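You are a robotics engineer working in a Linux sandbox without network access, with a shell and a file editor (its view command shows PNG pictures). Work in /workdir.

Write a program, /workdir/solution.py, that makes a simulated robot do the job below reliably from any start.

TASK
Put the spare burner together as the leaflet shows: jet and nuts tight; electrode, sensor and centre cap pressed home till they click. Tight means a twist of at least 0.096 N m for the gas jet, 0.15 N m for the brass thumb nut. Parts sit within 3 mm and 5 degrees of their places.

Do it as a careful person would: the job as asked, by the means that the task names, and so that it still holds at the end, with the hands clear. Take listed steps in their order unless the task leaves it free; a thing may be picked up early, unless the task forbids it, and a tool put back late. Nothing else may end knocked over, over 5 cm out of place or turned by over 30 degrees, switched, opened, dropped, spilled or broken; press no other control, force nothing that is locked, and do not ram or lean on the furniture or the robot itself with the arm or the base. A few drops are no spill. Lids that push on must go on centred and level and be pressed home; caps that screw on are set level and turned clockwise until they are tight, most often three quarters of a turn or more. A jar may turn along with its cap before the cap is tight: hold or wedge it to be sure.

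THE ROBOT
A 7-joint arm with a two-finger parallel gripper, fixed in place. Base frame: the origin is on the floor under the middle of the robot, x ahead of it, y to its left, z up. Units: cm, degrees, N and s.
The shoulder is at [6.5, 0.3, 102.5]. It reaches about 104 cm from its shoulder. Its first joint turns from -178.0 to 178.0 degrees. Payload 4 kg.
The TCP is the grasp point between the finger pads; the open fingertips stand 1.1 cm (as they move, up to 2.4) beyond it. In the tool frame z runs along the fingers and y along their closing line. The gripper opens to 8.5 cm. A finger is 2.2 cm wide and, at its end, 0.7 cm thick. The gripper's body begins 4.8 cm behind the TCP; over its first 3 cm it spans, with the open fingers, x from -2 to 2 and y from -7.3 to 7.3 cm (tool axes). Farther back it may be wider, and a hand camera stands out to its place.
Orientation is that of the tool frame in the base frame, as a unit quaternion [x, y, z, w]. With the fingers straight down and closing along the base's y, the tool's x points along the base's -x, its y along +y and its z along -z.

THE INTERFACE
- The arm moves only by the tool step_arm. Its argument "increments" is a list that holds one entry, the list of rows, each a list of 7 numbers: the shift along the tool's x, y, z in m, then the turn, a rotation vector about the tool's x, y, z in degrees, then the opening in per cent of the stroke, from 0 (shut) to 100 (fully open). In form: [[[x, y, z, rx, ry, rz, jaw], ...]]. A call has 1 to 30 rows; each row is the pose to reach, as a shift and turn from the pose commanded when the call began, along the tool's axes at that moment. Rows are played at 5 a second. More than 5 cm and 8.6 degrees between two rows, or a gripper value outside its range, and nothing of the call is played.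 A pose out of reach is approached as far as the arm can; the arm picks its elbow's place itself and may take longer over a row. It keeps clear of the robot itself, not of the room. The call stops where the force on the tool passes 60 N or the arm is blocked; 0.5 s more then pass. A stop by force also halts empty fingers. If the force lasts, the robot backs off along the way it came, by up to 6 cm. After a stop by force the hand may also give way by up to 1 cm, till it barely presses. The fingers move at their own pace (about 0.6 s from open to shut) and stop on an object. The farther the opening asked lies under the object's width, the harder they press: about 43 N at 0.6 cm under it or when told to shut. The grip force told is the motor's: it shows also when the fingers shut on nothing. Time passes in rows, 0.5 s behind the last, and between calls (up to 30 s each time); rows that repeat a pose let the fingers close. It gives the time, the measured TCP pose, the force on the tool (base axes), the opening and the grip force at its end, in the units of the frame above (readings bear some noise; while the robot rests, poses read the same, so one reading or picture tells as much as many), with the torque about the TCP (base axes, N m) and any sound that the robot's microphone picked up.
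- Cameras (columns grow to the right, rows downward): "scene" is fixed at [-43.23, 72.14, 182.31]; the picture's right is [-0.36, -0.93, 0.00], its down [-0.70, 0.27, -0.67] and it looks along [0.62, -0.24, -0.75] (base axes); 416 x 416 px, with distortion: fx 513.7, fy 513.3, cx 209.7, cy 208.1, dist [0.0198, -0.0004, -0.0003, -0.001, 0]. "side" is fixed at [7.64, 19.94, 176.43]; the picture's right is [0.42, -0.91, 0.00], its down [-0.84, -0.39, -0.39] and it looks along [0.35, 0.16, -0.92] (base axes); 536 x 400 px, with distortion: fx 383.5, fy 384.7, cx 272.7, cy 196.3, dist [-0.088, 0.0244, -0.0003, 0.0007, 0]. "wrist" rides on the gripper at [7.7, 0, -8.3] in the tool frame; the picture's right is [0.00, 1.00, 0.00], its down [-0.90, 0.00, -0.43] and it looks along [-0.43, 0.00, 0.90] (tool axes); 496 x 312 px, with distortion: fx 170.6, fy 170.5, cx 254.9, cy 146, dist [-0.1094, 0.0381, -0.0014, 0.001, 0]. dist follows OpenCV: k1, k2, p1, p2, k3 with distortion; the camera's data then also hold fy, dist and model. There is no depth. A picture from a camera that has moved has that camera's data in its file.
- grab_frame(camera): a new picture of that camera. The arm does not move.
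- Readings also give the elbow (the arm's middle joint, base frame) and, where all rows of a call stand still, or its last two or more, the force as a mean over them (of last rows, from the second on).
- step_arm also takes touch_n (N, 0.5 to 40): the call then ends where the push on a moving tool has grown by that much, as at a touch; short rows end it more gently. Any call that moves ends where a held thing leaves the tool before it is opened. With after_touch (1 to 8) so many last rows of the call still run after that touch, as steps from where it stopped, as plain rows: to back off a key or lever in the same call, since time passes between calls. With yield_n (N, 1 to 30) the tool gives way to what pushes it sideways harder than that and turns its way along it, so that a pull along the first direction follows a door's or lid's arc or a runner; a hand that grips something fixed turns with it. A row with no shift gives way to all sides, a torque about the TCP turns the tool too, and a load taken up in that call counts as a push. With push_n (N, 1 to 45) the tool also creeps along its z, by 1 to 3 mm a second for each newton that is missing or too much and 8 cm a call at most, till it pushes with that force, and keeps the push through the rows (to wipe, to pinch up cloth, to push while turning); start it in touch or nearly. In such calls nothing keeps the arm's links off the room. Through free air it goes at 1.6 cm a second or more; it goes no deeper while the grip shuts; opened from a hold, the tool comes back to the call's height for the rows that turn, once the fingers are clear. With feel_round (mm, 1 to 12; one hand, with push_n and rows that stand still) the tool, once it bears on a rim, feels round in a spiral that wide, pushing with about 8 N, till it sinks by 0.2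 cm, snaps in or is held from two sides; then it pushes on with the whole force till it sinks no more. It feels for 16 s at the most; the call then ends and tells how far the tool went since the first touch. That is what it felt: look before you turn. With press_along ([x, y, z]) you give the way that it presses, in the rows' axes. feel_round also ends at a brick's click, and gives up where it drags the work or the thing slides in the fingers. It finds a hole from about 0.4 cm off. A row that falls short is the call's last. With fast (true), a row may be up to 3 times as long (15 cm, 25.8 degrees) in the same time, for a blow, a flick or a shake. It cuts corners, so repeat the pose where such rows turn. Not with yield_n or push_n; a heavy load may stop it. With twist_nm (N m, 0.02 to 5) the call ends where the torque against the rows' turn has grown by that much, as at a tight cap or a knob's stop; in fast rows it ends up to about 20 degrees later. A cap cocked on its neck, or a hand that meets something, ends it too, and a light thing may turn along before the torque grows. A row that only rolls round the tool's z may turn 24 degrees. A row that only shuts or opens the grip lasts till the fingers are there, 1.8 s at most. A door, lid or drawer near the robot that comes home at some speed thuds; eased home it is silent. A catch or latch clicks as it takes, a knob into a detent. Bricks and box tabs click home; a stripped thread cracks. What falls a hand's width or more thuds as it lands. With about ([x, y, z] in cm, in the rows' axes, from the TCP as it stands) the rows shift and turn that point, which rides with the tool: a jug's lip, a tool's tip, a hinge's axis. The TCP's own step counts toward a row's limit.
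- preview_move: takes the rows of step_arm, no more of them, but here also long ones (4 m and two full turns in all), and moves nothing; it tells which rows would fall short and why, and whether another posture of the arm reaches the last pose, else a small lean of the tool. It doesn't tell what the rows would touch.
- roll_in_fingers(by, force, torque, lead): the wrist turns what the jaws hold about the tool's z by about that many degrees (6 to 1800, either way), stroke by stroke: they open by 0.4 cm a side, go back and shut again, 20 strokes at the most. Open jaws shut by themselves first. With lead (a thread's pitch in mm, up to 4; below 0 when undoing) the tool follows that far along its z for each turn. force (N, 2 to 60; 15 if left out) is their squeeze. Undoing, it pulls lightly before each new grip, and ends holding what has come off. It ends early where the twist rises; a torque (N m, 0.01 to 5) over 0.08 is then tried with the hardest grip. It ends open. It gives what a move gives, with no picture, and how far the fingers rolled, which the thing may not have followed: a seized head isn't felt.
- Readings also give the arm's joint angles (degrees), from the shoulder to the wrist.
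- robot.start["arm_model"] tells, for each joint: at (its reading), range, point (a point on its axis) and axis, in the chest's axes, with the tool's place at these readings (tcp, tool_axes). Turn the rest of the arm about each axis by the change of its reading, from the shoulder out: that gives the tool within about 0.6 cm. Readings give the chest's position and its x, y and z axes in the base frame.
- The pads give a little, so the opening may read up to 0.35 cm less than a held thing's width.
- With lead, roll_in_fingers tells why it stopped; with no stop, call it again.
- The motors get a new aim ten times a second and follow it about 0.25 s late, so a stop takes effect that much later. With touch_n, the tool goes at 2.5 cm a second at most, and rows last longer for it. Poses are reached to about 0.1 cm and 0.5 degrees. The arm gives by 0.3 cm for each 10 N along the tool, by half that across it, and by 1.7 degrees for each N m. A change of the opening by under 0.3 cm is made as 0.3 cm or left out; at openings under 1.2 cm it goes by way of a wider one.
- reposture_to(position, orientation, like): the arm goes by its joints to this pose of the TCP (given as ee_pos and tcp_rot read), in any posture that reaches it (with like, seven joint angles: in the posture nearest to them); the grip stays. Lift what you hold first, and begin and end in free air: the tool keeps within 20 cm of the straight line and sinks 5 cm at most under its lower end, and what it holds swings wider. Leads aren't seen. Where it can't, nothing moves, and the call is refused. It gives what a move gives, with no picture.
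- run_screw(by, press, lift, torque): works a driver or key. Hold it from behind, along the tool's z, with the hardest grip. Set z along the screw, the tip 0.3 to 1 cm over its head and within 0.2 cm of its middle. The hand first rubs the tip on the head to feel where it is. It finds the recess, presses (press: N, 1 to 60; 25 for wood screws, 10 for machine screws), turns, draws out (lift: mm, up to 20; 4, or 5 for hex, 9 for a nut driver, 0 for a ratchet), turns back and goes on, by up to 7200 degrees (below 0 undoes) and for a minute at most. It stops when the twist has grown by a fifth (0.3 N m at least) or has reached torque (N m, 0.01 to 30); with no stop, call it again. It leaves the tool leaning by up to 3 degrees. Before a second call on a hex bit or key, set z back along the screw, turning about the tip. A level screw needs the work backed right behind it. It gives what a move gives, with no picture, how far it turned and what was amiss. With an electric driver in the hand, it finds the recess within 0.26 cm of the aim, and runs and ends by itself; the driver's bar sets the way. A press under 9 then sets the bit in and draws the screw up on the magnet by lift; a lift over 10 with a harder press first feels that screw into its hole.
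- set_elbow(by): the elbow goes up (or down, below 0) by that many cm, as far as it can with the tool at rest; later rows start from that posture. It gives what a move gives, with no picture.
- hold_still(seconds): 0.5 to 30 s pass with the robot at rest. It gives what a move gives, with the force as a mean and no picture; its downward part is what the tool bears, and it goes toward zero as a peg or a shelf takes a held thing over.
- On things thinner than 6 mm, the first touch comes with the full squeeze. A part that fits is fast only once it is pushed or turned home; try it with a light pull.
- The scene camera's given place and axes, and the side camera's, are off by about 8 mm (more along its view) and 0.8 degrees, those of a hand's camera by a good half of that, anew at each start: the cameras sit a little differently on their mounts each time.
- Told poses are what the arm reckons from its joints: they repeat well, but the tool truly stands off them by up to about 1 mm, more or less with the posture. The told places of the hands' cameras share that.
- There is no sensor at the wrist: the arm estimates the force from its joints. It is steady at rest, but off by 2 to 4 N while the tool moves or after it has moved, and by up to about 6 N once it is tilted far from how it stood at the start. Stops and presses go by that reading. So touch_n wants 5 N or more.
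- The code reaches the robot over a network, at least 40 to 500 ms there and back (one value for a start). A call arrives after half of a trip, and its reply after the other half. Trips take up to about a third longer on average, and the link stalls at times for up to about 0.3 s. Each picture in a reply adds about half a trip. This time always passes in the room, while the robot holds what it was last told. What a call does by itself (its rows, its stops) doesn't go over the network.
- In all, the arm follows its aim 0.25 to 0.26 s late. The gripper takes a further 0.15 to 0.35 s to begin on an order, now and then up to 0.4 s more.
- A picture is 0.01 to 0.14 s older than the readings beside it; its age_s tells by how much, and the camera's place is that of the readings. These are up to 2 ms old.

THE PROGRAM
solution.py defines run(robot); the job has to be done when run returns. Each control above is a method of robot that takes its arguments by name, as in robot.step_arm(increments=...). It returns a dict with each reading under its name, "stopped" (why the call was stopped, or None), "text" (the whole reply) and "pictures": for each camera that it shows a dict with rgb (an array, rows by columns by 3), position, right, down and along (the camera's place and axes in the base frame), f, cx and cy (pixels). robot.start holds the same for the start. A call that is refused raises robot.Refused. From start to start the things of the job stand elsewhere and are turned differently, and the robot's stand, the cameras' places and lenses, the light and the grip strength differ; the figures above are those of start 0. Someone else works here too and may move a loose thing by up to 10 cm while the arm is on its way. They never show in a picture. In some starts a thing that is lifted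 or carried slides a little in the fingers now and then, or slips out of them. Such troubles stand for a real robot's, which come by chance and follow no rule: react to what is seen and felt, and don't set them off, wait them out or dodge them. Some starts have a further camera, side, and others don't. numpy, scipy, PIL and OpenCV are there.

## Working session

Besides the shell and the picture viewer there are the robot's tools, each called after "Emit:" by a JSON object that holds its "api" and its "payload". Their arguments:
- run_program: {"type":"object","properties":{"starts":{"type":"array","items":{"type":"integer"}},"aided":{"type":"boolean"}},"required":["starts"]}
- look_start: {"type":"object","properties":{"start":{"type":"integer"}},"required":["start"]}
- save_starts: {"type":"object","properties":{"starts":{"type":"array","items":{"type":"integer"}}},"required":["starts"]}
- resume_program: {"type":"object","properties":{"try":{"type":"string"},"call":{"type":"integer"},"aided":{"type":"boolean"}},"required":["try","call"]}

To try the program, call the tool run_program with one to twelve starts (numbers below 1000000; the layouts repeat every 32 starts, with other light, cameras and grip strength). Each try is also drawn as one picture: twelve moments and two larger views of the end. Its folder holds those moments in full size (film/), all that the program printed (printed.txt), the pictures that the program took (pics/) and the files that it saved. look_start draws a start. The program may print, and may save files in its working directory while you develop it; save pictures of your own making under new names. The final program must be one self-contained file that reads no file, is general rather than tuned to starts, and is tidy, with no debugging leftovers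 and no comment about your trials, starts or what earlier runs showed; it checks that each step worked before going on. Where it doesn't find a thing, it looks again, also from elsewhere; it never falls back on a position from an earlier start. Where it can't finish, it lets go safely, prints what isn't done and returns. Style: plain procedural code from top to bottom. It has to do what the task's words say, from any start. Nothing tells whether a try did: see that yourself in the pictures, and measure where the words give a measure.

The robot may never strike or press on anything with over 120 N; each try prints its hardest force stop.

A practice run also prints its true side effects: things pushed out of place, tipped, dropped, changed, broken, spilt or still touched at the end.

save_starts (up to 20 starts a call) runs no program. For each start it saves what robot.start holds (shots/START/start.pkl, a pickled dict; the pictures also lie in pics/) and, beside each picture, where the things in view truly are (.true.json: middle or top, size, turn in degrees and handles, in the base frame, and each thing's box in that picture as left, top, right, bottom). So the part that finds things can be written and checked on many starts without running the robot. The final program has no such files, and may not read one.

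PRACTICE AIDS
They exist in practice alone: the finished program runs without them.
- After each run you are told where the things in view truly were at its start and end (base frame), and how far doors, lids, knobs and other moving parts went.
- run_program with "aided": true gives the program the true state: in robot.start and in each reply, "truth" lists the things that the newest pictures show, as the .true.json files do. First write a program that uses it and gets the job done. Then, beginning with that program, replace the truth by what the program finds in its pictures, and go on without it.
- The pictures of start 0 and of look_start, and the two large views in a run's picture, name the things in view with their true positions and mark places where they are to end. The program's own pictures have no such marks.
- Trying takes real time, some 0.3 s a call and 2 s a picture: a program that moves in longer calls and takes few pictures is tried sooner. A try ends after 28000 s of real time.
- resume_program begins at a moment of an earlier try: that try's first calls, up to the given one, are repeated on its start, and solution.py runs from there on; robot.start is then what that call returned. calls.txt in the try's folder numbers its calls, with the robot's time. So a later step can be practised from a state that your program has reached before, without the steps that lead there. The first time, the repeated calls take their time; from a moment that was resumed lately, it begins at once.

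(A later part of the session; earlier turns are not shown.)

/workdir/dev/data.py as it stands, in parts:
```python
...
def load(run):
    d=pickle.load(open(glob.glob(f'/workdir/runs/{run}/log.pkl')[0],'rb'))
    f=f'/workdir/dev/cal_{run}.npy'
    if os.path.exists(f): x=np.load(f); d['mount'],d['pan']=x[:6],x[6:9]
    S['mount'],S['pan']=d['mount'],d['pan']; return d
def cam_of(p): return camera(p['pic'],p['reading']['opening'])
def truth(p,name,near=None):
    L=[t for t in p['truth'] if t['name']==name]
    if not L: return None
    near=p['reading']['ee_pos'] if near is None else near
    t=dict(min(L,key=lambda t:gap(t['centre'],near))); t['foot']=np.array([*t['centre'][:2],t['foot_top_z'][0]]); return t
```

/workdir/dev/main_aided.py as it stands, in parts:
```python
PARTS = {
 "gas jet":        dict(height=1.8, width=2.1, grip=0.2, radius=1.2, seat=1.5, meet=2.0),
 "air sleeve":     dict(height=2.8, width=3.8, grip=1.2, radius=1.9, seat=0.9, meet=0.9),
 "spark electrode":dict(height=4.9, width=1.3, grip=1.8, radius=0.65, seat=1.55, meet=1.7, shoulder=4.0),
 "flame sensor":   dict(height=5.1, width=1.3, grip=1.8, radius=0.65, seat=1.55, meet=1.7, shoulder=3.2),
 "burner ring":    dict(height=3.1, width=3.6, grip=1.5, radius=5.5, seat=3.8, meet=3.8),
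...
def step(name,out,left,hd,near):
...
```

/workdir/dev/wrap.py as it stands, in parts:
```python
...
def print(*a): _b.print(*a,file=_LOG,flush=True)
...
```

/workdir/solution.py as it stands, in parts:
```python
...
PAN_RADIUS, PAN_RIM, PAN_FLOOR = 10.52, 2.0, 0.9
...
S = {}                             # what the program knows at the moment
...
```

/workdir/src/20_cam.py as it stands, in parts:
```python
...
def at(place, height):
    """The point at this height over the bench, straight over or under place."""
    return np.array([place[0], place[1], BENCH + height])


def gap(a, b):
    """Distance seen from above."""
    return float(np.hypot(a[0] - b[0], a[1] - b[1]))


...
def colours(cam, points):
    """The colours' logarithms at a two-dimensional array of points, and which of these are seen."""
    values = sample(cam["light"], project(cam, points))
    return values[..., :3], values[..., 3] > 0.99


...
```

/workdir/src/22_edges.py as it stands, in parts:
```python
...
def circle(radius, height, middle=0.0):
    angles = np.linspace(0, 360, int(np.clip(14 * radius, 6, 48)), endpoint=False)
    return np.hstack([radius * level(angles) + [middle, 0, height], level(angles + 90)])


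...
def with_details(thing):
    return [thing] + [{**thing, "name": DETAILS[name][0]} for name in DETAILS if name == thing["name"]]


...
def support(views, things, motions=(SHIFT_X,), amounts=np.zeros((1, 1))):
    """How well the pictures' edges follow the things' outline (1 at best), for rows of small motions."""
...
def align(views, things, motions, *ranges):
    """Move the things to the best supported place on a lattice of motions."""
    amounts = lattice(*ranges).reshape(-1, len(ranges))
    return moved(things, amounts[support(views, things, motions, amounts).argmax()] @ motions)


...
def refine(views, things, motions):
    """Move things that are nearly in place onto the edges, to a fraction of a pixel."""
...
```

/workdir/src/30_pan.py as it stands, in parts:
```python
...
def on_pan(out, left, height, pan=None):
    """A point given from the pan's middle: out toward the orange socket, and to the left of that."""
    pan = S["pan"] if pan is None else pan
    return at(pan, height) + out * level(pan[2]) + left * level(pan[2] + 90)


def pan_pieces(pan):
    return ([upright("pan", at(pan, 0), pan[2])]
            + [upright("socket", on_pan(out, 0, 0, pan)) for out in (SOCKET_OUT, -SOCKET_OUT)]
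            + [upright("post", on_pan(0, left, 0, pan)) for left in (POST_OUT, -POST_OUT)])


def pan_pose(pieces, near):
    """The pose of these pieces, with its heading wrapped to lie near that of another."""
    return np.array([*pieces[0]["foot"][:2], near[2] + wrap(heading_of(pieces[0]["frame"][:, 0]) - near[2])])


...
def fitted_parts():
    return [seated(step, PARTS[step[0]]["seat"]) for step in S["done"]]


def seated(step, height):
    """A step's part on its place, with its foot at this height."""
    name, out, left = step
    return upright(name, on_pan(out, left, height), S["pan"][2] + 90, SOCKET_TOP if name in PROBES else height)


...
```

```bash
cd /workdir && cat src/30_pan.py src/40_parts.py
```

```text
# ---------------------------------------------------------------- finding the pan

def spot_pan(cam, centre, reach):
    """Look for a dark disc on a light ground that bears an orange and a white socket.

    Returns a score and the pose: the middle's x and y and the heading of the orange socket.
    """
    cell = 0.5
    grid = at(centre, 1.2) + lattice((reach + 14, cell), (reach + 14, cell)) @ np.eye(2, 3)
    light, seen = colours(cam, grid)
    light, seen = light.mean(2), seen.astype(np.float32)
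    x, y = lattice((14, cell), (14, cell)).T
    radius, sector = np.hypot(x, y), np.floor(np.arctan2(y, x) * 4 / np.pi) % 8

    def mean_over(mask):
        kernel = (mask / mask.sum()).astype(np.float32)
        share = cv2.filter2D(seen, -1, kernel, borderType=cv2.BORDER_CONSTANT)
        total = cv2.filter2D(light * seen, -1, kernel, borderType=cv2.BORDER_CONSTANT)
        return total / np.maximum(share, 1e-3), share > 0.5

    steps = []
    for k in range(8):
        outside, ok_out = mean_over((sector == k) & (radius > 11.3) & (radius < 13))
        inside, ok_in = mean_over((sector == k) & (radius > 7.5) & (radius < 9.7))
        steps.append(np.where(ok_out & ok_in, np.clip(outside - inside, -1, 1.2), 0))
    steps = np.sort(steps, 0)
    disc = (steps[1:5].mean(0) + steps.mean(0)) / 2
    peaks = np.argwhere((disc == cv2.dilate(disc, np.ones((9, 9), np.uint8))) & (disc > 0.1))
    best = (0.0, None)
    for row, column in sorted(peaks, key=lambda p: -disc[p[0], p[1]])[:6]:
        middle = at(grid[row, column], SOCKET_TOP - 0.3)
        angles = np.arange(0.0, 360.0, 2.0)
        band = middle + level(angles)[:, None] * np.linspace(SOCKET_OUT - 1, SOCKET_OUT + 1, 5)[:, None]
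        colour, visible = colours(cam, band)
        colour = (colour - np.median(colour, (0, 1))) * visible[..., None]
        orange = (colour[..., 0] - colour[..., 2]).mean(1)
        white = np.roll(colour.min(2).mean(1), len(angles) // 2)
        pair = np.minimum(orange, 2 * white) + 0.3 * (orange + white)
        pair = sum(np.roll(pair, k) for k in range(-2, 3)) / 5
        score = float(disc[row, column] * min(pair.max(), 1.0))
        if score > best[0]:
            best = (score, np.array([middle[0], middle[1], angles[pair.argmax()]]))
    return best


def on_pan(out, left, height, pan=None):
    """A point given from the pan's middle: out toward the orange socket, and to the left of that."""
    pan = S["pan"] if pan is None else pan
    return at(pan, height) + out * level(pan[2]) + left * level(pan[2] + 90)


def pan_pieces(pan):
    return ([upright("pan", at(pan, 0), pan[2])]
            + [upright("socket", on_pan(out, 0, 0, pan)) for out in (SOCKET_OUT, -SOCKET_OUT)]
            + [upright("post", on_pan(0, left, 0, pan)) for left in (POST_OUT, -POST_OUT)])


def pan_pose(pieces, near):
    """The pose of these pieces, with its heading wrapped to lie near that of another."""
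    return np.array([*pieces[0]["foot"][:2], near[2] + wrap(heading_of(pieces[0]["frame"][:, 0]) - near[2])])


def trace_pan(cam, pan):
    """The pan's pieces where one picture shows them, though the camera's pose be somewhat off."""
    motions = np.array([SHIFT_X, SHIFT_Y, SHIFT_Z, TURN_Z])
    pieces = align([cam], pan_pieces(pan), motions, (1.5, 0.15), (1.5, 0.15), (1.2, 0.3), (4, 2))
    pieces = align([cam], pieces, motions, (0.3, 0.1), (0.3, 0.1), (0.4, 0.1), (3, 0.75))
    return refine([cam], pieces, np.array([*motions, TURN_X, TURN_Y]))


def calibrate(views, pan):
    """Fit the pan's pose and how the hand camera sits on its mount to several pictures of the pan."""
    def misses(x):
        rows = [x[:3] / 2, x[3:6] / 3, x[9:] * 12]
        for cam, edges, slack in zip(views, found, x[9:].reshape(-1, 3)):
            remount(cam, x[:6])
            rows.append(edge_misses(cam, edges, np.array([*(slack + [x[6], x[7], 0]), 0, 0, x[8]]), at(pan, 0)))
        return np.concatenate(rows)

    traces = [trace_pan(cam, pan) for cam in views]
    mount = S["mount"]
    for _ in range(3):
        found = []
        for cam, pieces in zip(views, traces):
            points, *rest = find_edges(cam, pieces, 1.5)
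            points = at(pan, 0) + (points - pieces[0]["foot"]) @ pieces[0]["frame"] @ turn(pan[2] * UP).T
            found.append((points, *rest))
        x = least_squares(misses, np.append(mount, np.zeros(3 + 3 * len(views))),
                          loss="soft_l1", f_scale=0.4, max_nfev=30).x
        mount, pan = x[:6], pan + x[6:9]
        for cam in views:
            remount(cam, mount)
        traces = [pan_pieces(pan)] * len(views)
    if np.abs(x[9:]).max() > 0.15 or support(views, traces[0])[0] < 0.4:
        return False
    S["mount"], S["pan"] = mount, pan
    return True


def find_pan():
    """Find the pan from afar, then measure it from several sides with the hand camera."""
    start = S["robot"].start
    sightings = [spot_pan(camera(picture, start["opening"] if name == "wrist" else None), (40, 15), 70)
                 for name, picture in start["pictures"].items()]
    leads = [pan for score, pan in sorted(sightings, key=lambda s: -s[0]) if score > 0.25]
    leads += [np.array([*(SHOULDER[:2] + 55 * level(angle)[:2]), angle]) for angle in (45, 10, 80, -25, -60)]
    for lead in leads:
        lookout = at(lead, 33) - 8 * level(outward(lead))
        stand_tall(lookout, outward(lead) + 80)
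        score, pan = spot_pan(look(), lookout, 35)
        if score < 0.3:
            continue
        pan[2] = outward(pan) + wrap(pan[2] - outward(pan))
        views = []
        for height, heading in ((17, 90), (9, 90), (9, 0), (9, -90), (17, -90)):
            travel(within_reach(at(pan, height), pan[2] + heading), STROKE, height)
            views.append(look())
            if len(views) == 1:
                closer = spot_pan(views[0], pan, 6)[1]
                pan = pan_pose(trace_pan(views[0], pan if closer is None else closer), pan)
        if calibrate(views, pan):
            floor = [colours(cam, at(S["pan"], PAN_FLOOR) + circle(5, 0)[None, :, :3]) for cam in views]
            S["grey"] = np.median(np.vstack([light[seen] for light, seen in floor]), 0)
            return
        move(at(pan, 30))
    raise GiveUp("the burner pan wasn't found")


def fitted_parts():
    return [seated(step, PARTS[step[0]]["seat"]) for step in S["done"]]


def seated(step, height):
    """A step's part on its place, with its foot at this height."""
    name, out, left = step
    return upright(name, on_pan(out, left, height), S["pan"][2] + 90, SOCKET_TOP if name in PROBES else height)


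def pan_has_moved(cam):
    """Check the pan against a new picture, and take over its new pose if it has been shifted."""
    for pan in (S["pan"], None):
        if pan is None:
            pan = spot_pan(cam, S["pan"], 12)[1]
            if pan is None:
                break
            pan = pan_pose(trace_pan(cam, pan), S["pan"])
        pieces = align([cam], pan_pieces(pan), SLIDE_AND_TURN, (0.8, 0.1), (0.8, 0.1), (3, 0.5))
        pieces = refine([cam], pieces, SLIDE_AND_TURN)
        if support([cam], pieces)[0] > 0.35:
            pan = pan_pose(pieces, S["pan"])
            if gap(pan, S["pan"]) < 0.2 and abs(pan[2] - S["pan"][2]) < 1.5:
                break
            S["pan"] = pan
            return True
    return False


# ---------------------------------------------------------------- finding the parts

def likeness(views, thing):
    """How well a place in the pictures looks like the thing, by edges and colour; 1 at best."""
    radius, height, (low, high) = COLOURS[thing["name"]]
    ring = thing["foot"] + circle(radius, height)[:, :3] @ thing["frame"].T
    light = np.vstack([light[seen] for light, seen in (colours(cam, ring[None]) for cam in views)])
    if len(light) == 0:
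        return 0.0
    red, green, blue = np.median(light, 0) - S["grey"]
    colour = np.array([red - green, green - blue, (red + green + blue) / 3])
    off = np.linalg.norm(colour - np.clip(colour, low, high))
    return float(support(views, [thing])[0] * np.exp(-(off / 0.25) ** 2))


def standing(name):
    """The part as it is laid out, over the origin."""
    return [upright(name, at((0, 0), 0.6), floor=HOLDER_TOP) if name in PROBES else upright(name, at((0, 0), 0))]


def fallen(name):
    """The other ways in which the part may rest over the origin: on its side or on its head."""
    shape, ways = SHAPES[name], []
    if name != RING:
        for angle in np.arange(0.0, 360.0, 15.0 if shape["height"] > 3 else 30.0):
            foot = at(-level(angle) * shape["height"] / 2, shape["radius"])
            ways.append({**upright(name, foot), "frame": turn(angle * UP) @ turn([0, 90, 0])})
    if name in (NUT, CAP, GUARD):
        ways.append({**upright(name, at((0, 0), shape["height"])), "frame": turn([180, 0, 0])})
    return ways


def scan(views, ways, tiles):
    """The likeliest sightings of a part that rests in one of these ways on one of these 4 cm tiles."""
    amounts, found = lattice((2, 0.25), (2, 0.25)).reshape(-1, 2), []
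    for tile in tiles:
        near = [cam for cam in sorted(views, key=lambda cam: gap(cam["origin"], tile))
                if colours(cam, tile[None, None] + UP)[1].all()][:4]
        for way in ways if len(near) > 1 else []:
            things = moved([way], np.append(tile - BENCH * UP, np.zeros(3)))
            scores = support(near, things, SLIDE, amounts)
            found.append((scores.max(), moved(things, amounts[scores.argmax()] @ SLIDE), near))
    sightings = []
    for _, things, near in sorted(found, key=lambda f: -f[0])[:10 + len(ways)]:
        thing = align(near, things, SLIDE, (0.24, 0.08), (0.24, 0.08))[0]
        if all(gap(middle_of(thing), place) > 1 for name, place in S["false leads"] if name == thing["name"]):
            sightings.append({**thing, "score": likeness(near, thing)})
    return sightings


def sort_out(sightings, wanted):
    """Keep the best sightings that don't overlap, as many of each part as are wanted."""
    kept = []
    for thing in sorted(sightings, key=lambda t: -t["score"]):
        room = all(gap(middle_of(thing), middle_of(other)) + 0.4
                   > SHAPES[thing["name"]]["radius"] + SHAPES[other["name"]]["radius"] for other in kept)
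        names = [other["name"] for other in kept]
        if thing["score"] > 0.25 and room and names.count(thing["name"]) < wanted.count(thing["name"]):
            kept.append(thing)
    return kept


def survey(thorough=False):
    """Look over the bench from two sides and list the parts that are still loose.

    A thorough survey also takes close views of the pan, and seeks the next part there and fallen over.
    """
    shift = (0, 4, -4)[S["surveys"] % 3]
    S["surveys"] += 1
    stations = [(-10 + shift, left + shift, 18, -90) for left in (-16, -2, 12, 26)]
    stations += [(shift / 2, left + shift, 18, 90) for left in (22, 8, -6, -20)]
    stations += [(-4, -8, 11, 90), (0, 3, 11, 90), (-5, 0, 11, 0), (-13, 0, 11, 0)] * thorough
    views = []
    for out, left, height, heading in stations:
        travel(within_reach(on_pan(out, left, height), S["pan"][2] + heading), STROKE, height)
        views.append(look())
    pan_has_moved(min(views, key=lambda cam: gap(cam["origin"], S["pan"])))

    places = lattice((36, 4), (40, 4)).reshape(-1, 2)
    bench = [on_pan(out, left, 0) for out, left in places
             if np.hypot(out, left) > 9 and -33 < out < (29 if left < -2 else 17)]
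    wanted = [step[0] for step in STEPS if step not in S["done"]]
    sightings = [thing for name in dict.fromkeys(wanted) for thing in scan(views, standing(name), bench)]
    if thorough:
        name = wanted[0]
        pan = [on_pan(out, left, PAN_FLOOR) for out, left in places if np.hypot(out, left) < 12]
        inside = scan(views, fallen(name) + standing(name) * (name not in PROBES), pan)
        sightings += scan(views, fallen(name), bench)
        sightings += [thing for thing in inside if gap(middle_of(thing), S["pan"]) < PAN_RADIUS - 1
                      and all(gap(middle_of(thing), piece["foot"]) > 1.2 for piece in pan_pieces(S["pan"]))]
    S["loose"] = sort_out(sightings, wanted)

    probes = [thing["foot"] for thing in S["loose"] if thing["floor"] == HOLDER_TOP]
    if len(probes) == 2 and gap(*probes) < 7:
        along = unit(probes[1] - probes[0])
        S["clutter"] = list(at(np.mean(probes, 0), HOLDER_TOP)
                            + lattice((5.5, 1.1), (2.2, 1.1)).reshape(-1, 2) @ [along, np.cross(UP, along)])


def measure(cam, thing):
    """The thing's exact place and turn, from a picture taken straight above it."""
    name, axis = thing["name"], thing["frame"][:, 2]
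    if abs(axis[2]) < 0.5:
        middle = middle_of(thing)
        ways = [{**thing, "foot": displaced(thing["foot"], angle * TURN_Z, middle),
                 "frame": turn(angle * UP) @ thing["frame"]} for angle in np.arange(0.0, 360.0, 6.0)]
        things = max((align([cam], [way], SLIDE, (1.2, 0.1), (1.2, 0.1)) for way in ways),
                     key=lambda things: support([cam], things)[0])
        return refine([cam], things, SLIDE_AND_TURN)[0]
    things = refine([cam], align([cam], [thing], SLIDE, (1.2, 0.08), (1.2, 0.08)), SLIDE)
    if name not in DETAILS:
        return things[0]
    period = DETAILS[name][1]
    things = max((moved(with_details(things[0]), angle * TURN_Z) for angle in np.arange(0, period, 1.0)),
                 key=lambda things: support([cam], things[1:])[0])
    return refine([cam], things, SLIDE_AND_TURN)[0]
```

```bash
cd /workdir && cat src/50_grip.py src/60_fit.py src/90_run.py
```

```text
# ---------------------------------------------------------------- choosing poses for the hand

def obstacles(leave_out=None):
    """Points on everything that the hand has to keep clear of."""
    things = pan_pieces(S["pan"]) + fitted_parts() + [thing for thing in S["loose"] if thing is not leave_out]
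    leaflet = [on_pan(13 + height / 2, left, height) for height in range(0, 28, 2) for left in range(-6, 43, 2)]
    column = [at(SHOULDER, height) + point for height in range(0, 30, 3) for point in circle(8, 0)[::2, :3]]
    return np.vstack([skin_of(thing) for thing in things] + leaflet + column + S["clutter"])


def crowding(pose, opening, points):
    """How hemmed in the hand is at this pose: 0 with room all round, over 10 where it would strike."""
    boxes = np.vstack([hand_boxes(opening), [[[2, -4, -12], [10, 4, -6.3]], [[-4.6, -4.6, -36], [4.6, 4.6, -12]]]])
    local = (points[np.linalg.norm(points - pose[:3], axis=1) < 38] - pose[:3]) @ tool_axes(*pose[3:])
    local = local[np.abs(local[:, :2]).max(1) < 12, None]
    room = np.linalg.norm(np.maximum(np.maximum(boxes[:, 0] - local, local - boxes[:, 1]), 0), axis=2).min(1)
    return float((np.maximum(1.5 - room, 0) ** 2).sum() / 40 + 10 * (room < 0.12).any())


def best_pose(options, opening, points):
    """The best of some (pose, cost) options that the arm reaches, also when lifted; with its cost."""
    best = (None, np.inf)
    for pose, cost in options:
        pose = np.array([*pose[:3], outward(pose) + wrap(pose[3] - outward(pose)), pose[4]])
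        cost += abs(pose[3] - outward(pose) - 30) / 600 + abs(pose[3] - S["pose"][3]) / 600
        if cost < best[1] and reachable(pose) and reachable(np.array([*at(pose, 13), *pose[3:]])):
            cost += crowding(pose, opening, points)
            best = min(best, (pose, cost), key=lambda option: option[1])
    return best


def grip_pose(thing, heading, pitch, grip, width):
    """The pose at which the pads' ends lie on the part, grip cm from its base."""
    base, axis = thing["foot"], thing["frame"][:, 2]
    if axis[2] < -0.5:
        base, axis = base + axis * SHAPES[thing["name"]]["height"], -axis
    axes, tip = tool_axes(heading, pitch), fingertip(width)
    tcp = base + (grip + 0.5) * axis - axes @ [-0.4 * np.clip(pitch / 20, -1, 1), 0, tip - 0.5]
    lowest = base[2] + grip if axis[2] > 0.5 else base[2] - SHAPES[thing["name"]]["radius"] + 0.15
    tcp[2] = max(tcp[2], lowest - tip * axes[2, 2] + 1.1 * abs(axes[2, 0]))
    return np.array([*tcp, heading, pitch])


def choose_grip(thing, grip=None, width=None):
    """A pose from which to take hold of a part: upright if that reaches, and so that a fallen part can be righted."""
    name, (across, _, axis) = thing["name"], thing["frame"].T
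    grip, width = (PARTS[name]["grip"], PARTS[name]["width"]) if grip is None else (grip, width)
    headings = heading_of(across) + 90 + np.arange(0, 360, 60 if name == JET else 15)
    if axis[2] > 0.5:
        ways = [(heading, pitch, abs(pitch) / 8) for pitch in (0, 10, 20, -10, 30, -20, 40) for heading in headings]
        if name == RING:
            ways = [(h, pitch, cost + abs(wrap(h - headings[0], 180)) / 150) for h, pitch, cost in ways]
    elif axis[2] < -0.5:
        ways = [(heading, -30, 0) for heading in headings]
    else:
        along = heading_of(axis)
        ways = [(along, -30, 0), (along + 180, 60, 1)]
        ways += [(along + back, pitch, 5 + pitch / 30) for back in (0, 180) for pitch in (0, 20)]
    options = [(grip_pose(thing, heading, pitch, grip, width), cost) for heading, pitch, cost in ways]
    return best_pose(options, width + 1.5, obstacles(thing))[0]


def pose_over(place, heading):
    """A pose that puts the hand camera straight over a place."""
    options = []
    for pitch in (0, 10, 20, 30):
        for change in (0, 30, -30, 60, -60, 90, -90):
            eye = tool_axes(heading + change, pitch) @ CAMERA_ON_TOOL
            options.append(([*at(place - eye, 11), heading + change, pitch], pitch / 20 + abs(change) / 40))
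    return best_pose(options, 5, obstacles())[0]


def hover_over(thing, pose):
    """A grip's pose, raised till the fingertips are clear of the thing."""
    axes = tool_axes(*pose[3:])
    tips = pose[2] + 2.45 * axes[2, 2] - 1.1 * abs(axes[2, 0])
    return pose + [0, 0, max(skin_of(thing)[:, 2].max() + 1.0 - tips, 1.0), 0, 0]


# ---------------------------------------------------------------- picking up and carrying

def holding():
    return S["held"] is not None and abs(S["reading"]["opening"] - PARTS[S["held"]["name"]]["width"]) < 0.45


def held_part():
    """The held part, in the room."""
    tcp, axes = measured()
    return {**S["held"], "foot": tcp + axes @ S["held"]["foot"], "frame": axes @ S["held"]["frame"]}


def close_on(thing, pose):
    """Go down round a part from over it, and grip it; True if the fingers found it there."""
    opening = S["opening"]
    if descend(pose):
        set_fingers(0)
        tcp, axes = measured()
        S["held"] = {**thing, "foot": (thing["foot"] - tcp) @ axes * [1, 0, 1], "frame": axes.T @ thing["frame"],
                     "floor": -1.0}
        if holding():
            return True
        S["held"] = None
        set_fingers(opening)
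    else:
        S["clutter"] += [carried([0, side * (opening / 2 + 0.35), fingertip(opening)]) for side in (1, -1)]
    move(hover_over(thing, S["pose"]), pace=1.5)
    return False


def pick_up(thing):
    """Measure a part from close by, look once more just before the grip, and take hold of it."""
    name, pose = thing["name"], choose_grip(thing)
    lookout = None if pose is None else pose_over(middle_of(thing), pose[3])
    if lookout is None:
        S["false leads"].append((name, middle_of(thing)))
        return False
    travel(lookout, min(PARTS[name]["width"] + 1.5, STROKE))
    above = look()
    thing.update(measure(above, thing))
    if likeness([above], thing) < 0.3:
        S["false leads"].append((name, middle_of(thing)))
        return False
    pose = choose_grip(thing)
    if pose is None or not travel(hover_over(thing, pose)):
        return False
    beside = look()
    if likeness([beside], align([beside], [thing], SLIDE, (0.2, 0.05), (0.2, 0.05))[0]) < 0.27:
        return False
    turns = name in DETAILS or abs(thing["frame"][2, 2]) < 0.5
    thing.update(refine([above, beside], with_details(thing), SLIDE_AND_TURN if turns else SLIDE)[0])
    pose = grip_pose(thing, *pose[3:], PARTS[name]["grip"], PARTS[name]["width"])
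    return close_on(thing, pose)


def held_tilt():
    """The tool's pitch at which the held part stands upright."""
    axis = S["held"]["frame"][:, 2]
    return float(np.degrees(np.arctan2(axis[0], -axis[2])))


def pose_for(foot, heading, pitch):
    """The pose that puts the held part's foot there."""
    return np.array([*(foot - tool_axes(heading, pitch) @ S["held"]["foot"]), heading, pitch])


def hang(pitch):
    """How far the held part or the fingers reach under the TCP at this pitch."""
    tip = fingertip(PARTS[S["held"]["name"]]["width"])
    return float(-(np.vstack([skin_of(S["held"]), [1.1, 0, tip], [-1.1, 0, tip]]) @ tool_axes(0, pitch)[2]).min())


def carry_over(pose):
    """Lift the held part clear of everything and bring it over a pose; True if it is still held."""
    things = pan_pieces(S["pan"]) + fitted_parts() + S["loose"]
    clear = max(skin_of(thing)[:, 2].max() for thing in things) - BENCH + 1.3
    height = clear + max(hang(pitch) for pitch in np.linspace(S["pose"][4], pose[4], 5))
    for _ in range(2):
        if S["pose"][2] < BENCH + height - 2.5:
            move(S["pose"][:3] + 2 * UP, pace=1.0)
        if holding() and travel(np.array([*at(pose, height), *pose[3:]]), height=height):
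            break
    return holding()


def note_slide(cam):
    """Correct the hold if the picture shows that the part has slid down between the fingers."""
    things = with_details(held_part())
    amounts = np.arange(-0.2, 1.5, 0.05)[:, None]
    scores = support([cam], things, [-SHIFT_Z], amounts)
    if scores.max() > max(scores[:9].max() + 0.1, 0.35):
        S["held"]["foot"] = S["held"]["foot"] - amounts[scores.argmax(), 0] * measured()[1][2]


def let_go():
    """Open the fingers and rise clear of the part that they held."""
    thing, S["held"] = held_part(), None
    set_fingers(min(PARTS[thing["name"]]["width"] + 1.5, STROKE))
    move(hover_over(thing, S["pose"]), pace=1.0)
    return thing


def set_down():
    """Put the held part on a free spot of the bench: upright if it can be, or else on its side."""
    name, tilt = S["held"]["name"], held_tilt()
    pitch = tilt if -36 < tilt < 66 and name not in PROBES else wrap(tilt - 90, 180)
    pitch = 60.0 if not -36 < pitch < 66 else pitch
    points, options = obstacles(), []
    for angle in range(70, 291, 20):
        for radius in (5.5, 9):
            spot = on_pan(0, 0, 0) + (PAN_RADIUS + radius + 4 * (name == RING)) * level(S["pan"][2] + angle)
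            room = np.hypot(*(points - spot)[:, :2].T).min() - (9 if name == RING else 3)
            if (spot - on_pan(0, 0, 0)) @ level(S["pan"][2]) > -17:
                for side in (90, -90, 60, -60):
                    foot = pose_for(spot, outward(spot) + side, pitch)
                    options.append(([*at(foot, hang(pitch)), *foot[3:]], max(3 - room, 0) + gap(spot, S["pose"]) / 30))
    pose = best_pose(options, PARTS[name]["width"] + 1.5, points)[0]
    if pose is None:
        pose = np.array([*at(S["pose"], hang(S["pose"][4])), *S["pose"][3:]])
    if carry_over(pose):
        descend(pose + [0, 0, 1.5, 0, 0], pace=1.0)
        descend(pose - [0, 0, 0.05, 0, 0], pace=0.2)
    let_go()


# ---------------------------------------------------------------- fitting the parts

HOPS = np.vstack([[0, 0, 0], 0.12 * level(np.array([0.0, 180, 120, 300, 240, 60])),
                  0.26 * level(np.array([0.0, 180, 90, 270, 45, 225, 135, 315]))])


def choose_placing(step):
    """The pose at which the held part stands upright on its place, and what it costs."""
    name, pitch = step[0], held_tilt()
    if not -36 < pitch < 66:
        return None, np.inf
    pitch = pitch if abs(pitch) > 1.5 else 0.0
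    headings = S["pan"][2] + np.arange(0, 360, 15)
    if name == RING:
        lugs = heading_of(tool_axes(0, pitch) @ S["held"]["frame"][:, 0])
        headings = S["pan"][2] + np.array([90, -90]) - lugs
    foot = on_pan(*step[1:], max(PARTS[name]["meet"], PARTS[name]["entry"] - 0.7) if abs(pitch) > 25
                  else PARTS[name]["meet"])
    return best_pose([(pose_for(foot, heading, pitch), 0) for heading in headings],
                     PARTS[name]["width"] + 1.5, obstacles())


def feel_into_place(step, pose):
    """Lower the held part onto its place. Where it strikes a rim, try again a little to the side."""
    part, spot = PARTS[step[0]], S["held"]["foot"]
    depth = part["entry"] - part["meet"]
    enough = max(part["meet"] + 0.15, part["entry"] - 0.55) if abs(pose[4]) > 25 else part["meet"] + 0.15
    S["idle force"] = S["reading"]["ft_force"][2]
    descend(pose_for(on_pan(*step[1:], part["entry"] + 0.45), *pose[3:]), pace=0.4)
    start, stops = max(carried(spot)[2] - BENCH, part["entry"] + 0.45), []
    for k in range(len(HOPS) + 1):
        if k == len(HOPS) and max(stops) - min(stops) < 0.6 * depth:
            break
        # If all the hops ended too high, the part hangs lower than was thought and the deepest one was right.
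        hop = HOPS[k if k < len(HOPS) else np.argmin(stops)]
        if k > 0:
            start = max(start, stops[-1] + 0.35)
            nudge((BENCH + start - carried(spot)[2]) * UP)
            move(pose_for(on_pan(*step[1:], start) + hop, *pose[3:]))
        reached = sink(spot, on_pan(*step[1:], max(part["entry"] - 0.5, enough - 0.4)) + hop, 5)
        if reached[2] - BENCH < part["entry"] - 0.45:
            reached = sink(spot, at(reached, enough - 0.15), 6)
        stops.append(reached[2] - BENCH)
        if not holding():
            break
        if stops[-1] < enough or (k == len(HOPS) and stops[-1] < min(stops) + 0.1):
            S["held"]["foot"] = spot - max(stops[-1] - enough, 0) * measured()[1][2]
            return True
    return False


def regrip(step):
    """Let go of a part that stands on its place, and take it again with the hand as upright as can be."""
    across = let_go()["frame"][:, 0]
    thing = {**seated(step, PARTS[step[0]]["meet"]), "frame": turn(heading_of(across) * UP)}
    pose = choose_grip(thing)
    return pose is not None and travel(hover_over(thing, pose)) and close_on(thing, pose)


def screw_tight(step):
    """Turn the held part clockwise till the twist has risen to its torque."""
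    part, turned, tight = PARTS[step[0]], 0.0, False
    if abs(S["pose"][4]) > 1.5 and not regrip(step):
        return False
    for _ in range(6):
        reply = take_reading(S["robot"].roll_in_fingers(by=1800, force=15, torque=part["torque"], lead=part["lead"]))
        resync()
        S["opening"] = reply["opening"]
        tight = "rose to the torque" in reply["text"]
        if tight or reply["stopped"] or abs(reply["opening"] - part["width"] - 1) > 0.6:
            break
    return tight


def press_home(step, snaps):
    """Push the held part till it snaps in: in the grip at first, and if it slides there, from above."""
    part = PARTS[step[0]]
    if abs(S["pose"][4]) <= 25 and S["snaps"] == snaps:
        spot = S["held"]["foot"]
        sink(spot, at(carried(spot), part["seat"] - 0.3), 24)
    thing = seated(step, part["meet"])
    for _ in range(2):
        if S["snaps"] > snaps:
            break
        if S["held"] is not None:
            let_go()
        pose = choose_grip(thing, part["shoulder"] + 0.25, 0.4)
        if pose is None or not travel(hover_over(thing, pose), 2.0, 0):
            break
        descend(pose)
        set_fingers(0)
        S["idle force"] = S["reading"]["ft_force"][2]
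        sink(np.zeros(3), measured()[0] - 1.2 * UP, 32)
        set_fingers(2.0)
        move(hover_over(thing, pose), pace=1.0)
    return S["snaps"] > snaps


def height_seen(step):
    """Look at a step's place from over it; how far over its seat the part is, or None if it isn't there."""
    things = with_details(seated(step, PARTS[step[0]]["seat"]))[:1 + (step[0] == RING)]
    cam = look()
    thing = align([cam], things, np.eye(3, 6), (0.12, 0.06), (0.12, 0.06), (1.3, 0.05))[0]
    return thing["foot"][2] - things[0]["foot"][2] if likeness([cam], thing) > 0.22 else None


def put_on(step):
    """Carry the held part to its place and set it on; if that fails, it ends on the bench."""
    for _ in range(3):
        pose, cost = choose_placing(step)
        if cost > 10 or not carry_over(pose):
            break
        cam = look()
        note_slide(cam)
        if not pan_has_moved(cam):
            if feel_into_place(step, pose):
                return True
            break
    if holding():
        set_down()
    S["held"] = None
    return False


def carry_out(step):
    """Do one step of the leaflet, fetching the part anew whenever it isn't where it should be."""
    name, lost = step[0], False
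    for _ in range(8):
        found = [thing for thing in S["loose"] if thing["name"] == name]
        if lost or not found:
            survey(thorough=lost)
            found = [thing for thing in S["loose"] if thing["name"] == name]
        if not found:
            S["false leads"], lost = S["false leads"] * (not lost), True
            continue
        taken = pick_up(found[0])
        S["loose"] = [thing for thing in S["loose"] if thing is not found[0]]
        lost, snaps = taken, S["snaps"]
        if not taken:
            S["loose"] = [thing for thing in S["loose"] if thing["name"] != name]
        if not taken or not put_on(step):
            continue
        fast = True
        if "lead" in PARTS[name]:
            fast = screw_tight(step)
        elif "shoulder" in PARTS[name]:
            fast = press_home(step, snaps)
        if S["held"] is not None:
            let_go()
        over = height_seen(step)
        if over is None and not (fast and "seat" in PARTS[name] and ("lead" in PARTS[name] or "shoulder" in PARTS[name])):
            continue
        if not fast or abs(over or 0) > 0.35:
            raise GiveUp(f"the {name} is on its place but didn't go home")
        S["done"].append(step)
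        return
    raise GiveUp(f"the {name} couldn't be fetched and fitted")


def run(robot):
    S.update(robot=robot, reading=robot.start, opening=STROKE, mount=np.zeros(6), snaps=0, held=None,
             done=[], loose=[], clutter=[], surveys=0)
    S["false leads"] = []
    resync()
    try:
        find_pan()
        for step in STEPS:
            carry_out(step)
        print("The burner is put together.")
    except (GiveUp, robot.Refused) as reason:
        print(f"Stopped: {reason}.")
        print("Not done:", ", ".join(step[0] for step in STEPS if step not in S["done"]))
        if holding():
            set_down()
    move([*S["pose"][:2], max(S["pose"][2], BENCH + 12)], pace=2.0)
    move(within_reach(at(S["pose"], 25), S["pose"][3]))
```

```bash
cd /workdir && cat dev/build.py dev/wrap.py dev/h.py dev/sheet.py dev/t.py dev/p.sh
```

```text
import sys; sys.path.insert(0,'/workdir/dev'); from lib import *
a=sys.argv[1:]
s=core(89 if any('main' in x for x in a) else 99)
for f in a: s+=open('/workdir/dev/'+f+'.py').read()
open('/workdir/solution.py','w').write(s); compile(s,'s','exec')

import pickle as _pk, builtins as _b, time as _t, sys as _sys, traceback as _tb
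_LOG=open('log.txt','w'); _PICS=[]; np.set_printoptions(suppress=True,precision=2,linewidth=200)
def print(*a): _b.print(*a,file=_LOG,flush=True)
def _who(): return '<'.join([f.name for f in _tb.extract_stack() if f.name not in('call','_w','play','move','look','nudge','_who','run','carry_out','<module>','run_path','_run_module_code','_run_code','_run_module_as_main')][::-1][:3])
def _short(v):
    if isinstance(v,dict) and 'foot' in v: return f"{v['name']}@{v['foot']} ax{v['frame'][:,2]} yaw{heading_of(v['frame'][:,0]):.1f}"+(f" s{v['score']:.2f}" if 'score' in v else '')
    if isinstance(v,dict): return 'cam'
    if isinstance(v,(list,tuple)): return '['+', '.join(_short(a) for a in v)+']'
    if isinstance(v,float): return f'{v:.2f}'
    return str(v)
def _trace(name,args=True,extra=None):
    f=globals()[name]
    def _w(*a,**k):
        if name=='carry_out': print('==',a[0])
        r=f(*a,**k)
        if name!='likeness' or len(a[0])==1: print('>>',name,_short(a) if args else '','->',_short(r),extra() if extra else '')
        return r
    globals()[name]=_w
def _true(name,near):
    L=[t for t in getattr(S['robot'],'now',[]) if t['name']==name]
    if not L: return ''
    t=min(L,key=lambda t:gap(t['centre'],near)); return f"TRUE {t['centre']} yaw {t['yaw']} tilt {t['tilt']}"
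for _n in ('carry_out','choose_placing','feel_into_place','screw_tight','press_home','regrip','set_down','carry_over','close_on'): _trace(_n,False)
_trace('likeness',True); _trace('sink',True); _trace('choose_grip',False)
_trace('height_seen',True,lambda:_true(STEPS[len(S['done'])][0],S['pose']))
_trace('pick_up',True,lambda:_true(STEPS[len(S['done'])][0],S['pose']))
_trace('note_slide',False,lambda:_short(held_part())+f' mid {middle_of(held_part())} '+_true(S['held']['name'],S['pose']))
_trace('pan_has_moved',False,lambda:str(S['pan'])); _trace('find_pan',False,lambda:f"{S['mount']} {S['pan']} "+_true('burner pan',S['pan']))
_trace('survey',False,lambda:'\n     '+'\n     '.join(_short(t)+' '+_true(t['name'],t['foot']) for t in S['loose']))
class _Spy:
    def __init__(s,r): s.r=r; s.start=r.start; s.Refused=r.Refused; s.n=0; s.T={}; s.see(r.start); s.last=r.start
    def see(s,rep):
        if rep.get('truth'):
            for n in {t['name'] for t in rep['truth']}:
                new=[t for t in rep['truth'] if t['name']==n]; old=s.T.get(n,[])
                s.T[n]=new+([max(old,key=lambda t:gap(t['centre'],new[0]['centre']))] if n==NUT and len(new)==1 and old else [])
            s.now=sum(s.T.values(),[])
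    def __getattr__(s,name):
        f=getattr(s.r,name)
        def call(**k):
            try: rep=f(**k)
            except s.Refused as e: print('  REFUSED',name,e); raise
            s.n+=1; s.see(rep)
            if 'ee_pos' in rep:
                s.last=l=rep; R=Rotation.from_quat(l['tcp_rot']).as_matrix()
                ex=[t for t in l['text'].split('\n') if t.split(':')[0] not in ('time_s','ee_pos','tcp_rot','ft_force','wrist_torque','opening','gripper_force','joint angles','elbow','chest position','chest axes',"joints allow a turn about the tool's z of",'mean force','stops so far')]
                print(f"  #{s.n} {_who().split('<')[0] if name=='step_arm' else name} t={l['time_s']} p={l['ee_pos']} h={heading_of(R[:,1])+90:.1f} F={l['ft_force']} o={l['opening']} g={l['gripper_force']} q3,7={l['joint angles'][2]:.0f},{l['joint angles'][6]:.0f} {ex or ''}".replace("the force on the tool changed by as much as was asked; the commanded pose now lies on the row's line, as far along as the tool got",'TOUCH'))
            for n,p in (rep.get('pictures') or {}).items():
                _PICS.append(dict(n=s.n,cam=n,tag=_who(),pic=p,reading={a:b for a,b in s.last.items() if a not in('pictures','text','truth')},truth=rep.get('truth'),state=_pk.loads(_pk.dumps({a:b for a,b in S.items() if a not in('robot','reading')}))))
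                print(f"  #{s.n} pic[{len(_PICS)-1}] {_who()}")
            return rep
        return call
_run=run
def run(robot):
    t=_t.time(); spy=_Spy(robot)
    try: _run(spy)
    finally:
        _pk.dump(dict(pics=_PICS,start_truth=robot.start.get('truth'),mount=S.get('mount'),pan=S.get('pan'),grey=S.get('grey')),open('log.pkl','wb')); print('real',_t.time()-t,'cpu',_t.process_time())
import sys,time; sys.path.insert(0,'/workdir/dev'); from lib import *; exec(core()); exec(open('/workdir/dev/data.py').read()); exec(open('/workdir/dev/draw.py').read())
np.set_printoptions(suppress=True,linewidth=200,precision=2)
import sys,pickle,cv2,numpy as np,glob
run=sys.argv[1]; idx=[int(a) for a in sys.argv[2].split(',')]; cols=int(sys.argv[3]) if len(sys.argv)>3 else 3; sc=float(sys.argv[4]) if len(sys.argv)>4 else 1
d=pickle.load(open(glob.glob(f'/workdir/runs/{run}*/log.pkl')[0],'rb'))['pics']
ims=[]
for i in idx:
    im=cv2.resize(d[i]['pic']['rgb'][:,:,::-1],(int(496*sc),int(312*sc)),interpolation=cv2.INTER_CUBIC); cv2.putText(im,f"{i} {d[i]['tag']}",(3,12),0,.45,(0,255,255),1); ims.append(im)
while len(ims)%cols: ims.append(ims[0]*0)
cv2.imwrite('/workdir/dev/v.png',np.vstack([np.hstack(ims[k:k+cols]) for k in range(0,len(ims),cols)]))
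exec(open('/workdir/dev/h.py').read())
# offline checks of height_seen thresholds and close-up likeness on the aided runs
E={}
for run in sorted(os.listdir('runs')):
    if not run.startswith('016'): continue
    d=load(run); P=d['pics']; views=[cam_of(p) for p in P[1:6]]; S['done']=[]
    floor=[colours(cam, at(S["pan"], PAN_FLOOR) + circle(5, 0)[None, :, :3]) for cam in views]; S["grey"]=np.median(np.vstack([l[s] for l,s in floor]),0)
    for i,p in enumerate(P):
        if p['tag'].startswith('up '):
            n=p['tag'][3:]; step=min([s for s in STEPS if s[0]==n],key=lambda s:gap(on_pan(*s[1:],0),p['reading']['ee_pos'])); cam=cam_of(p); t=truth(p,n,on_pan(*step[1:],0))
            things=with_details(seated(step,PARTS[n]['seat']))[:1+(n==RING)]; th=align([cam],things,np.eye(3,6),(.12,.06),(.12,.06),(1.3,.05))[0]
            ok=t and gap(t['centre'],things[0]['foot'])<.4; pcs=refine([cam],align([cam],pan_pieces(S['pan']),SLIDE_AND_TURN,(.8,.1),(.8,.1),(3,.5)),SLIDE_AND_TURN)
            E.setdefault(n,[]).append(f"{th['foot'][2]-things[0]['foot'][2]:.2f}/{likeness([cam],th):.2f}"+('' if ok else '!'))
        if p['tag'].startswith('over '):
            cam=cam_of(p); pcs=refine([cam],align([cam],pan_pieces(S['pan']),SLIDE_AND_TURN,(.8,.1),(.8,.1),(3,.5)),SLIDE_AND_TURN); q=pan_pose(pcs,S['pan'])
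            E.setdefault('pan '+p['tag'][5:],[]).append(f"{gap(q,S['pan']):.2f},{q[2]-S['pan'][2]:.1f}/{support([cam],pcs)[0]:.2f}")
        if p['tag'].startswith('lift '):
            n=p['tag'][5:]; t=truth(P[i-3],n,P[i-1]['reading']['ee_pos']); a,b=cam_of(P[i-3]),cam_of(P[i-2]); th=standing(n)[0]; th['foot'][:2]=t['foot'][:2]+.3; th=measure(a,th)
            E.setdefault('pick '+n,[]).append(f"{likeness([a],th):.2f}/{likeness([b],align([b],[th],SLIDE,(.2,.05),(.2,.05))[0]):.2f}"+(f"({wrap(heading_of(th['frame'][:,0])-t['yaw'],DETAILS[n][1]):.1f})" if n in DETAILS else ''))
for n in sorted(E): print(n,' '.join(E[n][:10] if ' nut' in n and n!=NUT else E[n]))
d=$(ls -d /workdir/runs/*/ | tail -1); echo $d; cut -c1-${1:-400} $d/log.txt; tail -5 $d/printed.txt
```

```bash
cd /workdir && cat dev/data.py dev/draw.py dev/lib.py; cat > dev/t.py <<'EOF'
exec(open('/workdir/dev/h.py').read())
E={}
def model(pan):
    old,S['pan']=S['pan'],pan
    F=fitted_parts(); S['pan']=old
    pcs=pan_pieces(pan)
    if any(t['name']==RING for t in F): pcs=pcs[:3]; F=[t for t in F if t['name'] not in (JET,SLEEVE)]
    return pcs+[p for t in F for p in (with_details(t) if t['name']==RING else [t])]
for run in sorted(os.listdir('runs')):
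    if not run.startswith('016'): continue
    d=load(run); P=d['pics']; views=[cam_of(p) for p in P[1:6]]; S['done']=[]
    floor=[colours(cam, at(S["pan"], PAN_FLOOR) + circle(5, 0)[None, :, :3]) for cam in views]; S["grey"]=np.median(np.vstack([l[s] for l,s in floor]),0)
    for i,p in enumerate(P):
        if p['tag'].startswith('up '):
            n=p['tag'][3:]; step=min([s for s in STEPS if s[0]==n],key=lambda s:gap(on_pan(*s[1:],0),p['reading']['ee_pos'])); cam=cam_of(p); t=truth(p,n,on_pan(*step[1:],0))
            things=with_details(seated(step,PARTS[n]['seat']))[:1+(n==RING)]; th=align([cam],things,np.array([SHIFT_Z]),(1.3,.05))
            ok=t and gap(t['centre'],things[0]['foot'])<.4
            E.setdefault(n,[]).append(f"{th[0]['foot'][2]-things[0]['foot'][2]:.2f}/{support([cam],th)[0]:.2f}"+('' if ok else '!'))
            # the same place before the part is there
            if ok: S['done'].append(step)
        if p['tag'].startswith('over '):
            cam=cam_of(p); pcs=refine([cam],align([cam],model(S['pan']),SLIDE_AND_TURN,(.8,.1),(.8,.1),(3,.5)),SLIDE_AND_TURN); q=pan_pose(pcs,S['pan'])
            E.setdefault('pan '+p['tag'][5:],[]).append(f"{gap(q,S['pan']):.2f},{q[2]-S['pan'][2]:.1f}/{support([cam],pcs)[0]:.2f}")
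            n=p['tag'][5:]; step=min([s for s in STEPS if s[0]==n],key=lambda s:gap(on_pan(*s[1:],0),p['reading']['ee_pos']))
            things=with_details(seated(step,PARTS[n]['seat']))[:1+(n==RING)]; th=align([cam],things,np.array([SHIFT_Z]),(1.3,.05))
            E.setdefault('absent '+n,[]).append(f"{support([cam],th)[0]:.2f}")
for n in sorted(E): print(n,' '.join(E[n]))
EOF
python3 dev/t.py
```

```text
import pickle,glob,os
def load(run):
    d=pickle.load(open(glob.glob(f'/workdir/runs/{run}/log.pkl')[0],'rb'))
    f=f'/workdir/dev/cal_{run}.npy'
    if os.path.exists(f): x=np.load(f); d['mount'],d['pan']=x[:6],x[6:9]
    S['mount'],S['pan']=d['mount'],d['pan']; return d
def cam_of(p): return camera(p['pic'],p['reading']['opening'])
def truth(p,name,near=None):
    L=[t for t in p['truth'] if t['name']==name]
    if not L: return None
    near=p['reading']['ee_pos'] if near is None else near
    t=dict(min(L,key=lambda t:gap(t['centre'],near))); t['foot']=np.array([*t['centre'][:2],t['foot_top_z'][0]]); return t
def draw(p,cam,things,size=195,half=None,centre=None,col=(0,255,0)):
    c=things[0]['foot']+things[0]['frame'][:,2]*1.5 if centre is None else centre; px=np.nan_to_num(project(cam,c)); half=half or 4
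    k=size/2/(half*170/max((c-cam['origin'])@cam['axes'][:,2],3)); M=np.array([[k,0,size/2-k*px[0]],[0,k,size/2-k*px[1]]])
    im=cv2.warpAffine(p['pic']['rgb'][:,:,::-1].copy(),M,(size,size),flags=cv2.INTER_CUBIC); im=(255*(im/255.)**.65).astype(np.uint8)
    for q in project(cam,outline(things,cam['origin'])[0]):
        if np.isfinite(q).all(): cv2.circle(im,tuple(np.round(M@[*q,1]).astype(int)),1,col,-1)
    return im
def sheet(ims,cols):
    ims=list(ims)
    while len(ims)%cols: ims.append(ims[0]*0)
    cv2.imwrite('/workdir/dev/v.png',np.vstack([np.hstack(ims[k:k+cols]) for k in range(0,len(ims),cols)]))
def label(im,t): cv2.putText(im,t,(2,12),0,.42,(0,255,255),1); return im
import glob,os
def core(upto=99):
    return ''.join(open(f).read() for f in sorted(glob.glob('/workdir/src/*.py')) if int(os.path.basename(f)[:2])<=upto)
absent air sleeve 0.28 0.25 0.20 0.20 0.23 0.19 0.24 0.26 0.17
absent brass thumb nut 0.18 0.21 0.18 0.09 0.13 0.20 0.14 0.14 0.17 0.13 0.03 0.01 0.19 0.05 0.15 0.09 0.14 0.05
absent burner ring 0.24 0.17 0.22 0.19 0.26 0.26 0.20 0.16 0.24
absent centre cap 0.15 0.27 0.10 0.20 0.14 0.21 0.15 0.15
absent flame sensor 0.19 0.28 0.20 0.28 0.22 0.23 0.25
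absent gas jet 0.19 0.25 0.18 0.17 0.20 0.25 0.08 0.21 0.15
absent spark electrode 0.19 0.22 0.28 0.25 0.36 0.27 0.14
absent spark guard 0.12 0.12 0.10 0.08 0.13 0.06 0.14 0.09
air sleeve -0.10/0.66 -0.05/0.51 -0.10/0.63 0.10/0.54 -0.05/0.62 -0.15/0.65 0.05/0.61 -0.15/0.63 -0.10/0.56
brass thumb nut 0.05/0.63 0.05/0.64 0.10/0.56 -0.10/0.56 -0.10/0.47 0.10/0.62 0.05/0.62 0.05/0.57 -0.05/0.53 -0.10/0.55 0.05/0.46 0.10/0.60 -0.45/0.23! -0.50/0.25! 0.25/0.40 0.30/0.61 -0.90/0.13! -0.15/0.49
burner ring 0.00/0.72 0.10/0.65 0.05/0.72 0.10/0.72 0.00/0.74 -0.05/0.72 0.15/0.69 0.05/0.71 0.10/0.73
centre cap 0.75/0.30 0.25/0.34 0.35/0.28 0.55/0.31 1.25/0.28 0.35/0.34 0.50/0.35 0.50/0.32
flame sensor 0.05/0.34 0.15/0.28 0.00/0.23 0.00/0.37 0.10/0.33 -0.20/0.24 -0.15/0.29
gas jet -0.10/0.38 0.10/0.42 0.05/0.42 0.15/0.43 0.05/0.41 0.05/0.49 0.00/0.44 0.10/0.51 0.15/0.41
pan air sleeve 0.02,0.0/0.52 0.01,-0.0/0.54 0.01,-0.0/0.51 0.06,-0.0/0.52 0.04,-0.1/0.54 0.02,-0.0/0.54 0.05,-0.1/0.55 0.04,-0.1/0.56 0.11,0.1/0.53
pan brass thumb nut 0.03,-0.2/0.49 0.06,-0.0/0.55 0.08,0.1/0.57 0.17,0.5/0.54 0.07,-0.4/0.47 0.02,-0.0/0.52 0.03,-0.1/0.51 0.03,0.2/0.54 0.03,0.1/0.50 0.06,0.1/0.55 0.04,-0.2/0.51 0.04,0.0/0.53 0.04,0.1/0.49 0.03,-0.2/0.54 0.09,-0.1/0.51 0.03,0.0/0.57 0.17,0.1/0.58 0.06,0.1/0.60
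pan burner ring 0.01,-0.1/0.25 0.05,0.0/0.31 0.02,-0.1/0.27 0.04,-0.0/0.26 0.07,-0.0/0.23 0.01,-0.0/0.26 0.01,0.1/0.27 0.04,-0.1/0.31 0.04,0.1/0.28
pan centre cap 0.06,-0.1/0.47 0.05,0.4/0.52 0.04,-0.1/0.49 0.06,0.1/0.47 0.07,-0.2/0.47 0.04,-0.3/0.48 0.07,-0.1/0.45 0.09,-0.2/0.53
pan flame sensor 0.08,-0.3/0.52 0.08,-0.2/0.52 0.09,-0.1/0.53 0.12,-0.3/0.53 0.10,-0.2/0.53 0.06,-0.1/0.54 0.07,-0.0/0.54
pan gas jet 0.03,0.0/0.65 0.03,0.1/0.67 0.02,0.0/0.61 0.07,0.1/0.68 0.03,0.1/0.67 0.02,0.0/0.66 0.03,0.0/0.66 0.07,-0.1/0.64 0.20,0.2/0.69
pan spark electrode 0.04,0.1/0.55 0.01,0.1/0.54 0.06,0.2/0.57 0.05,0.2/0.54 0.03,0.1/0.57 0.06,-0.0/0.53 0.06,0.0/0.52
pan spark guard 0.05,-0.0/0.53 0.16,0.5/0.58 0.04,0.2/0.54 0.05,0.0/0.53 0.02,-0.0/0.55 0.07,-0.3/0.53 0.03,0.0/0.60 0.11,-0.1/0.58
spark electrode -0.15/0.31 -0.15/0.38 0.00/0.32 -0.10/0.30 -0.20/0.37 0.00/0.32 -0.05/0.38
spark guard 0.00/0.58 0.00/0.53 -0.05/0.56 0.00/0.46 -0.15/0.59 0.20/0.53 -0.05/0.59 -0.20/0.33
```

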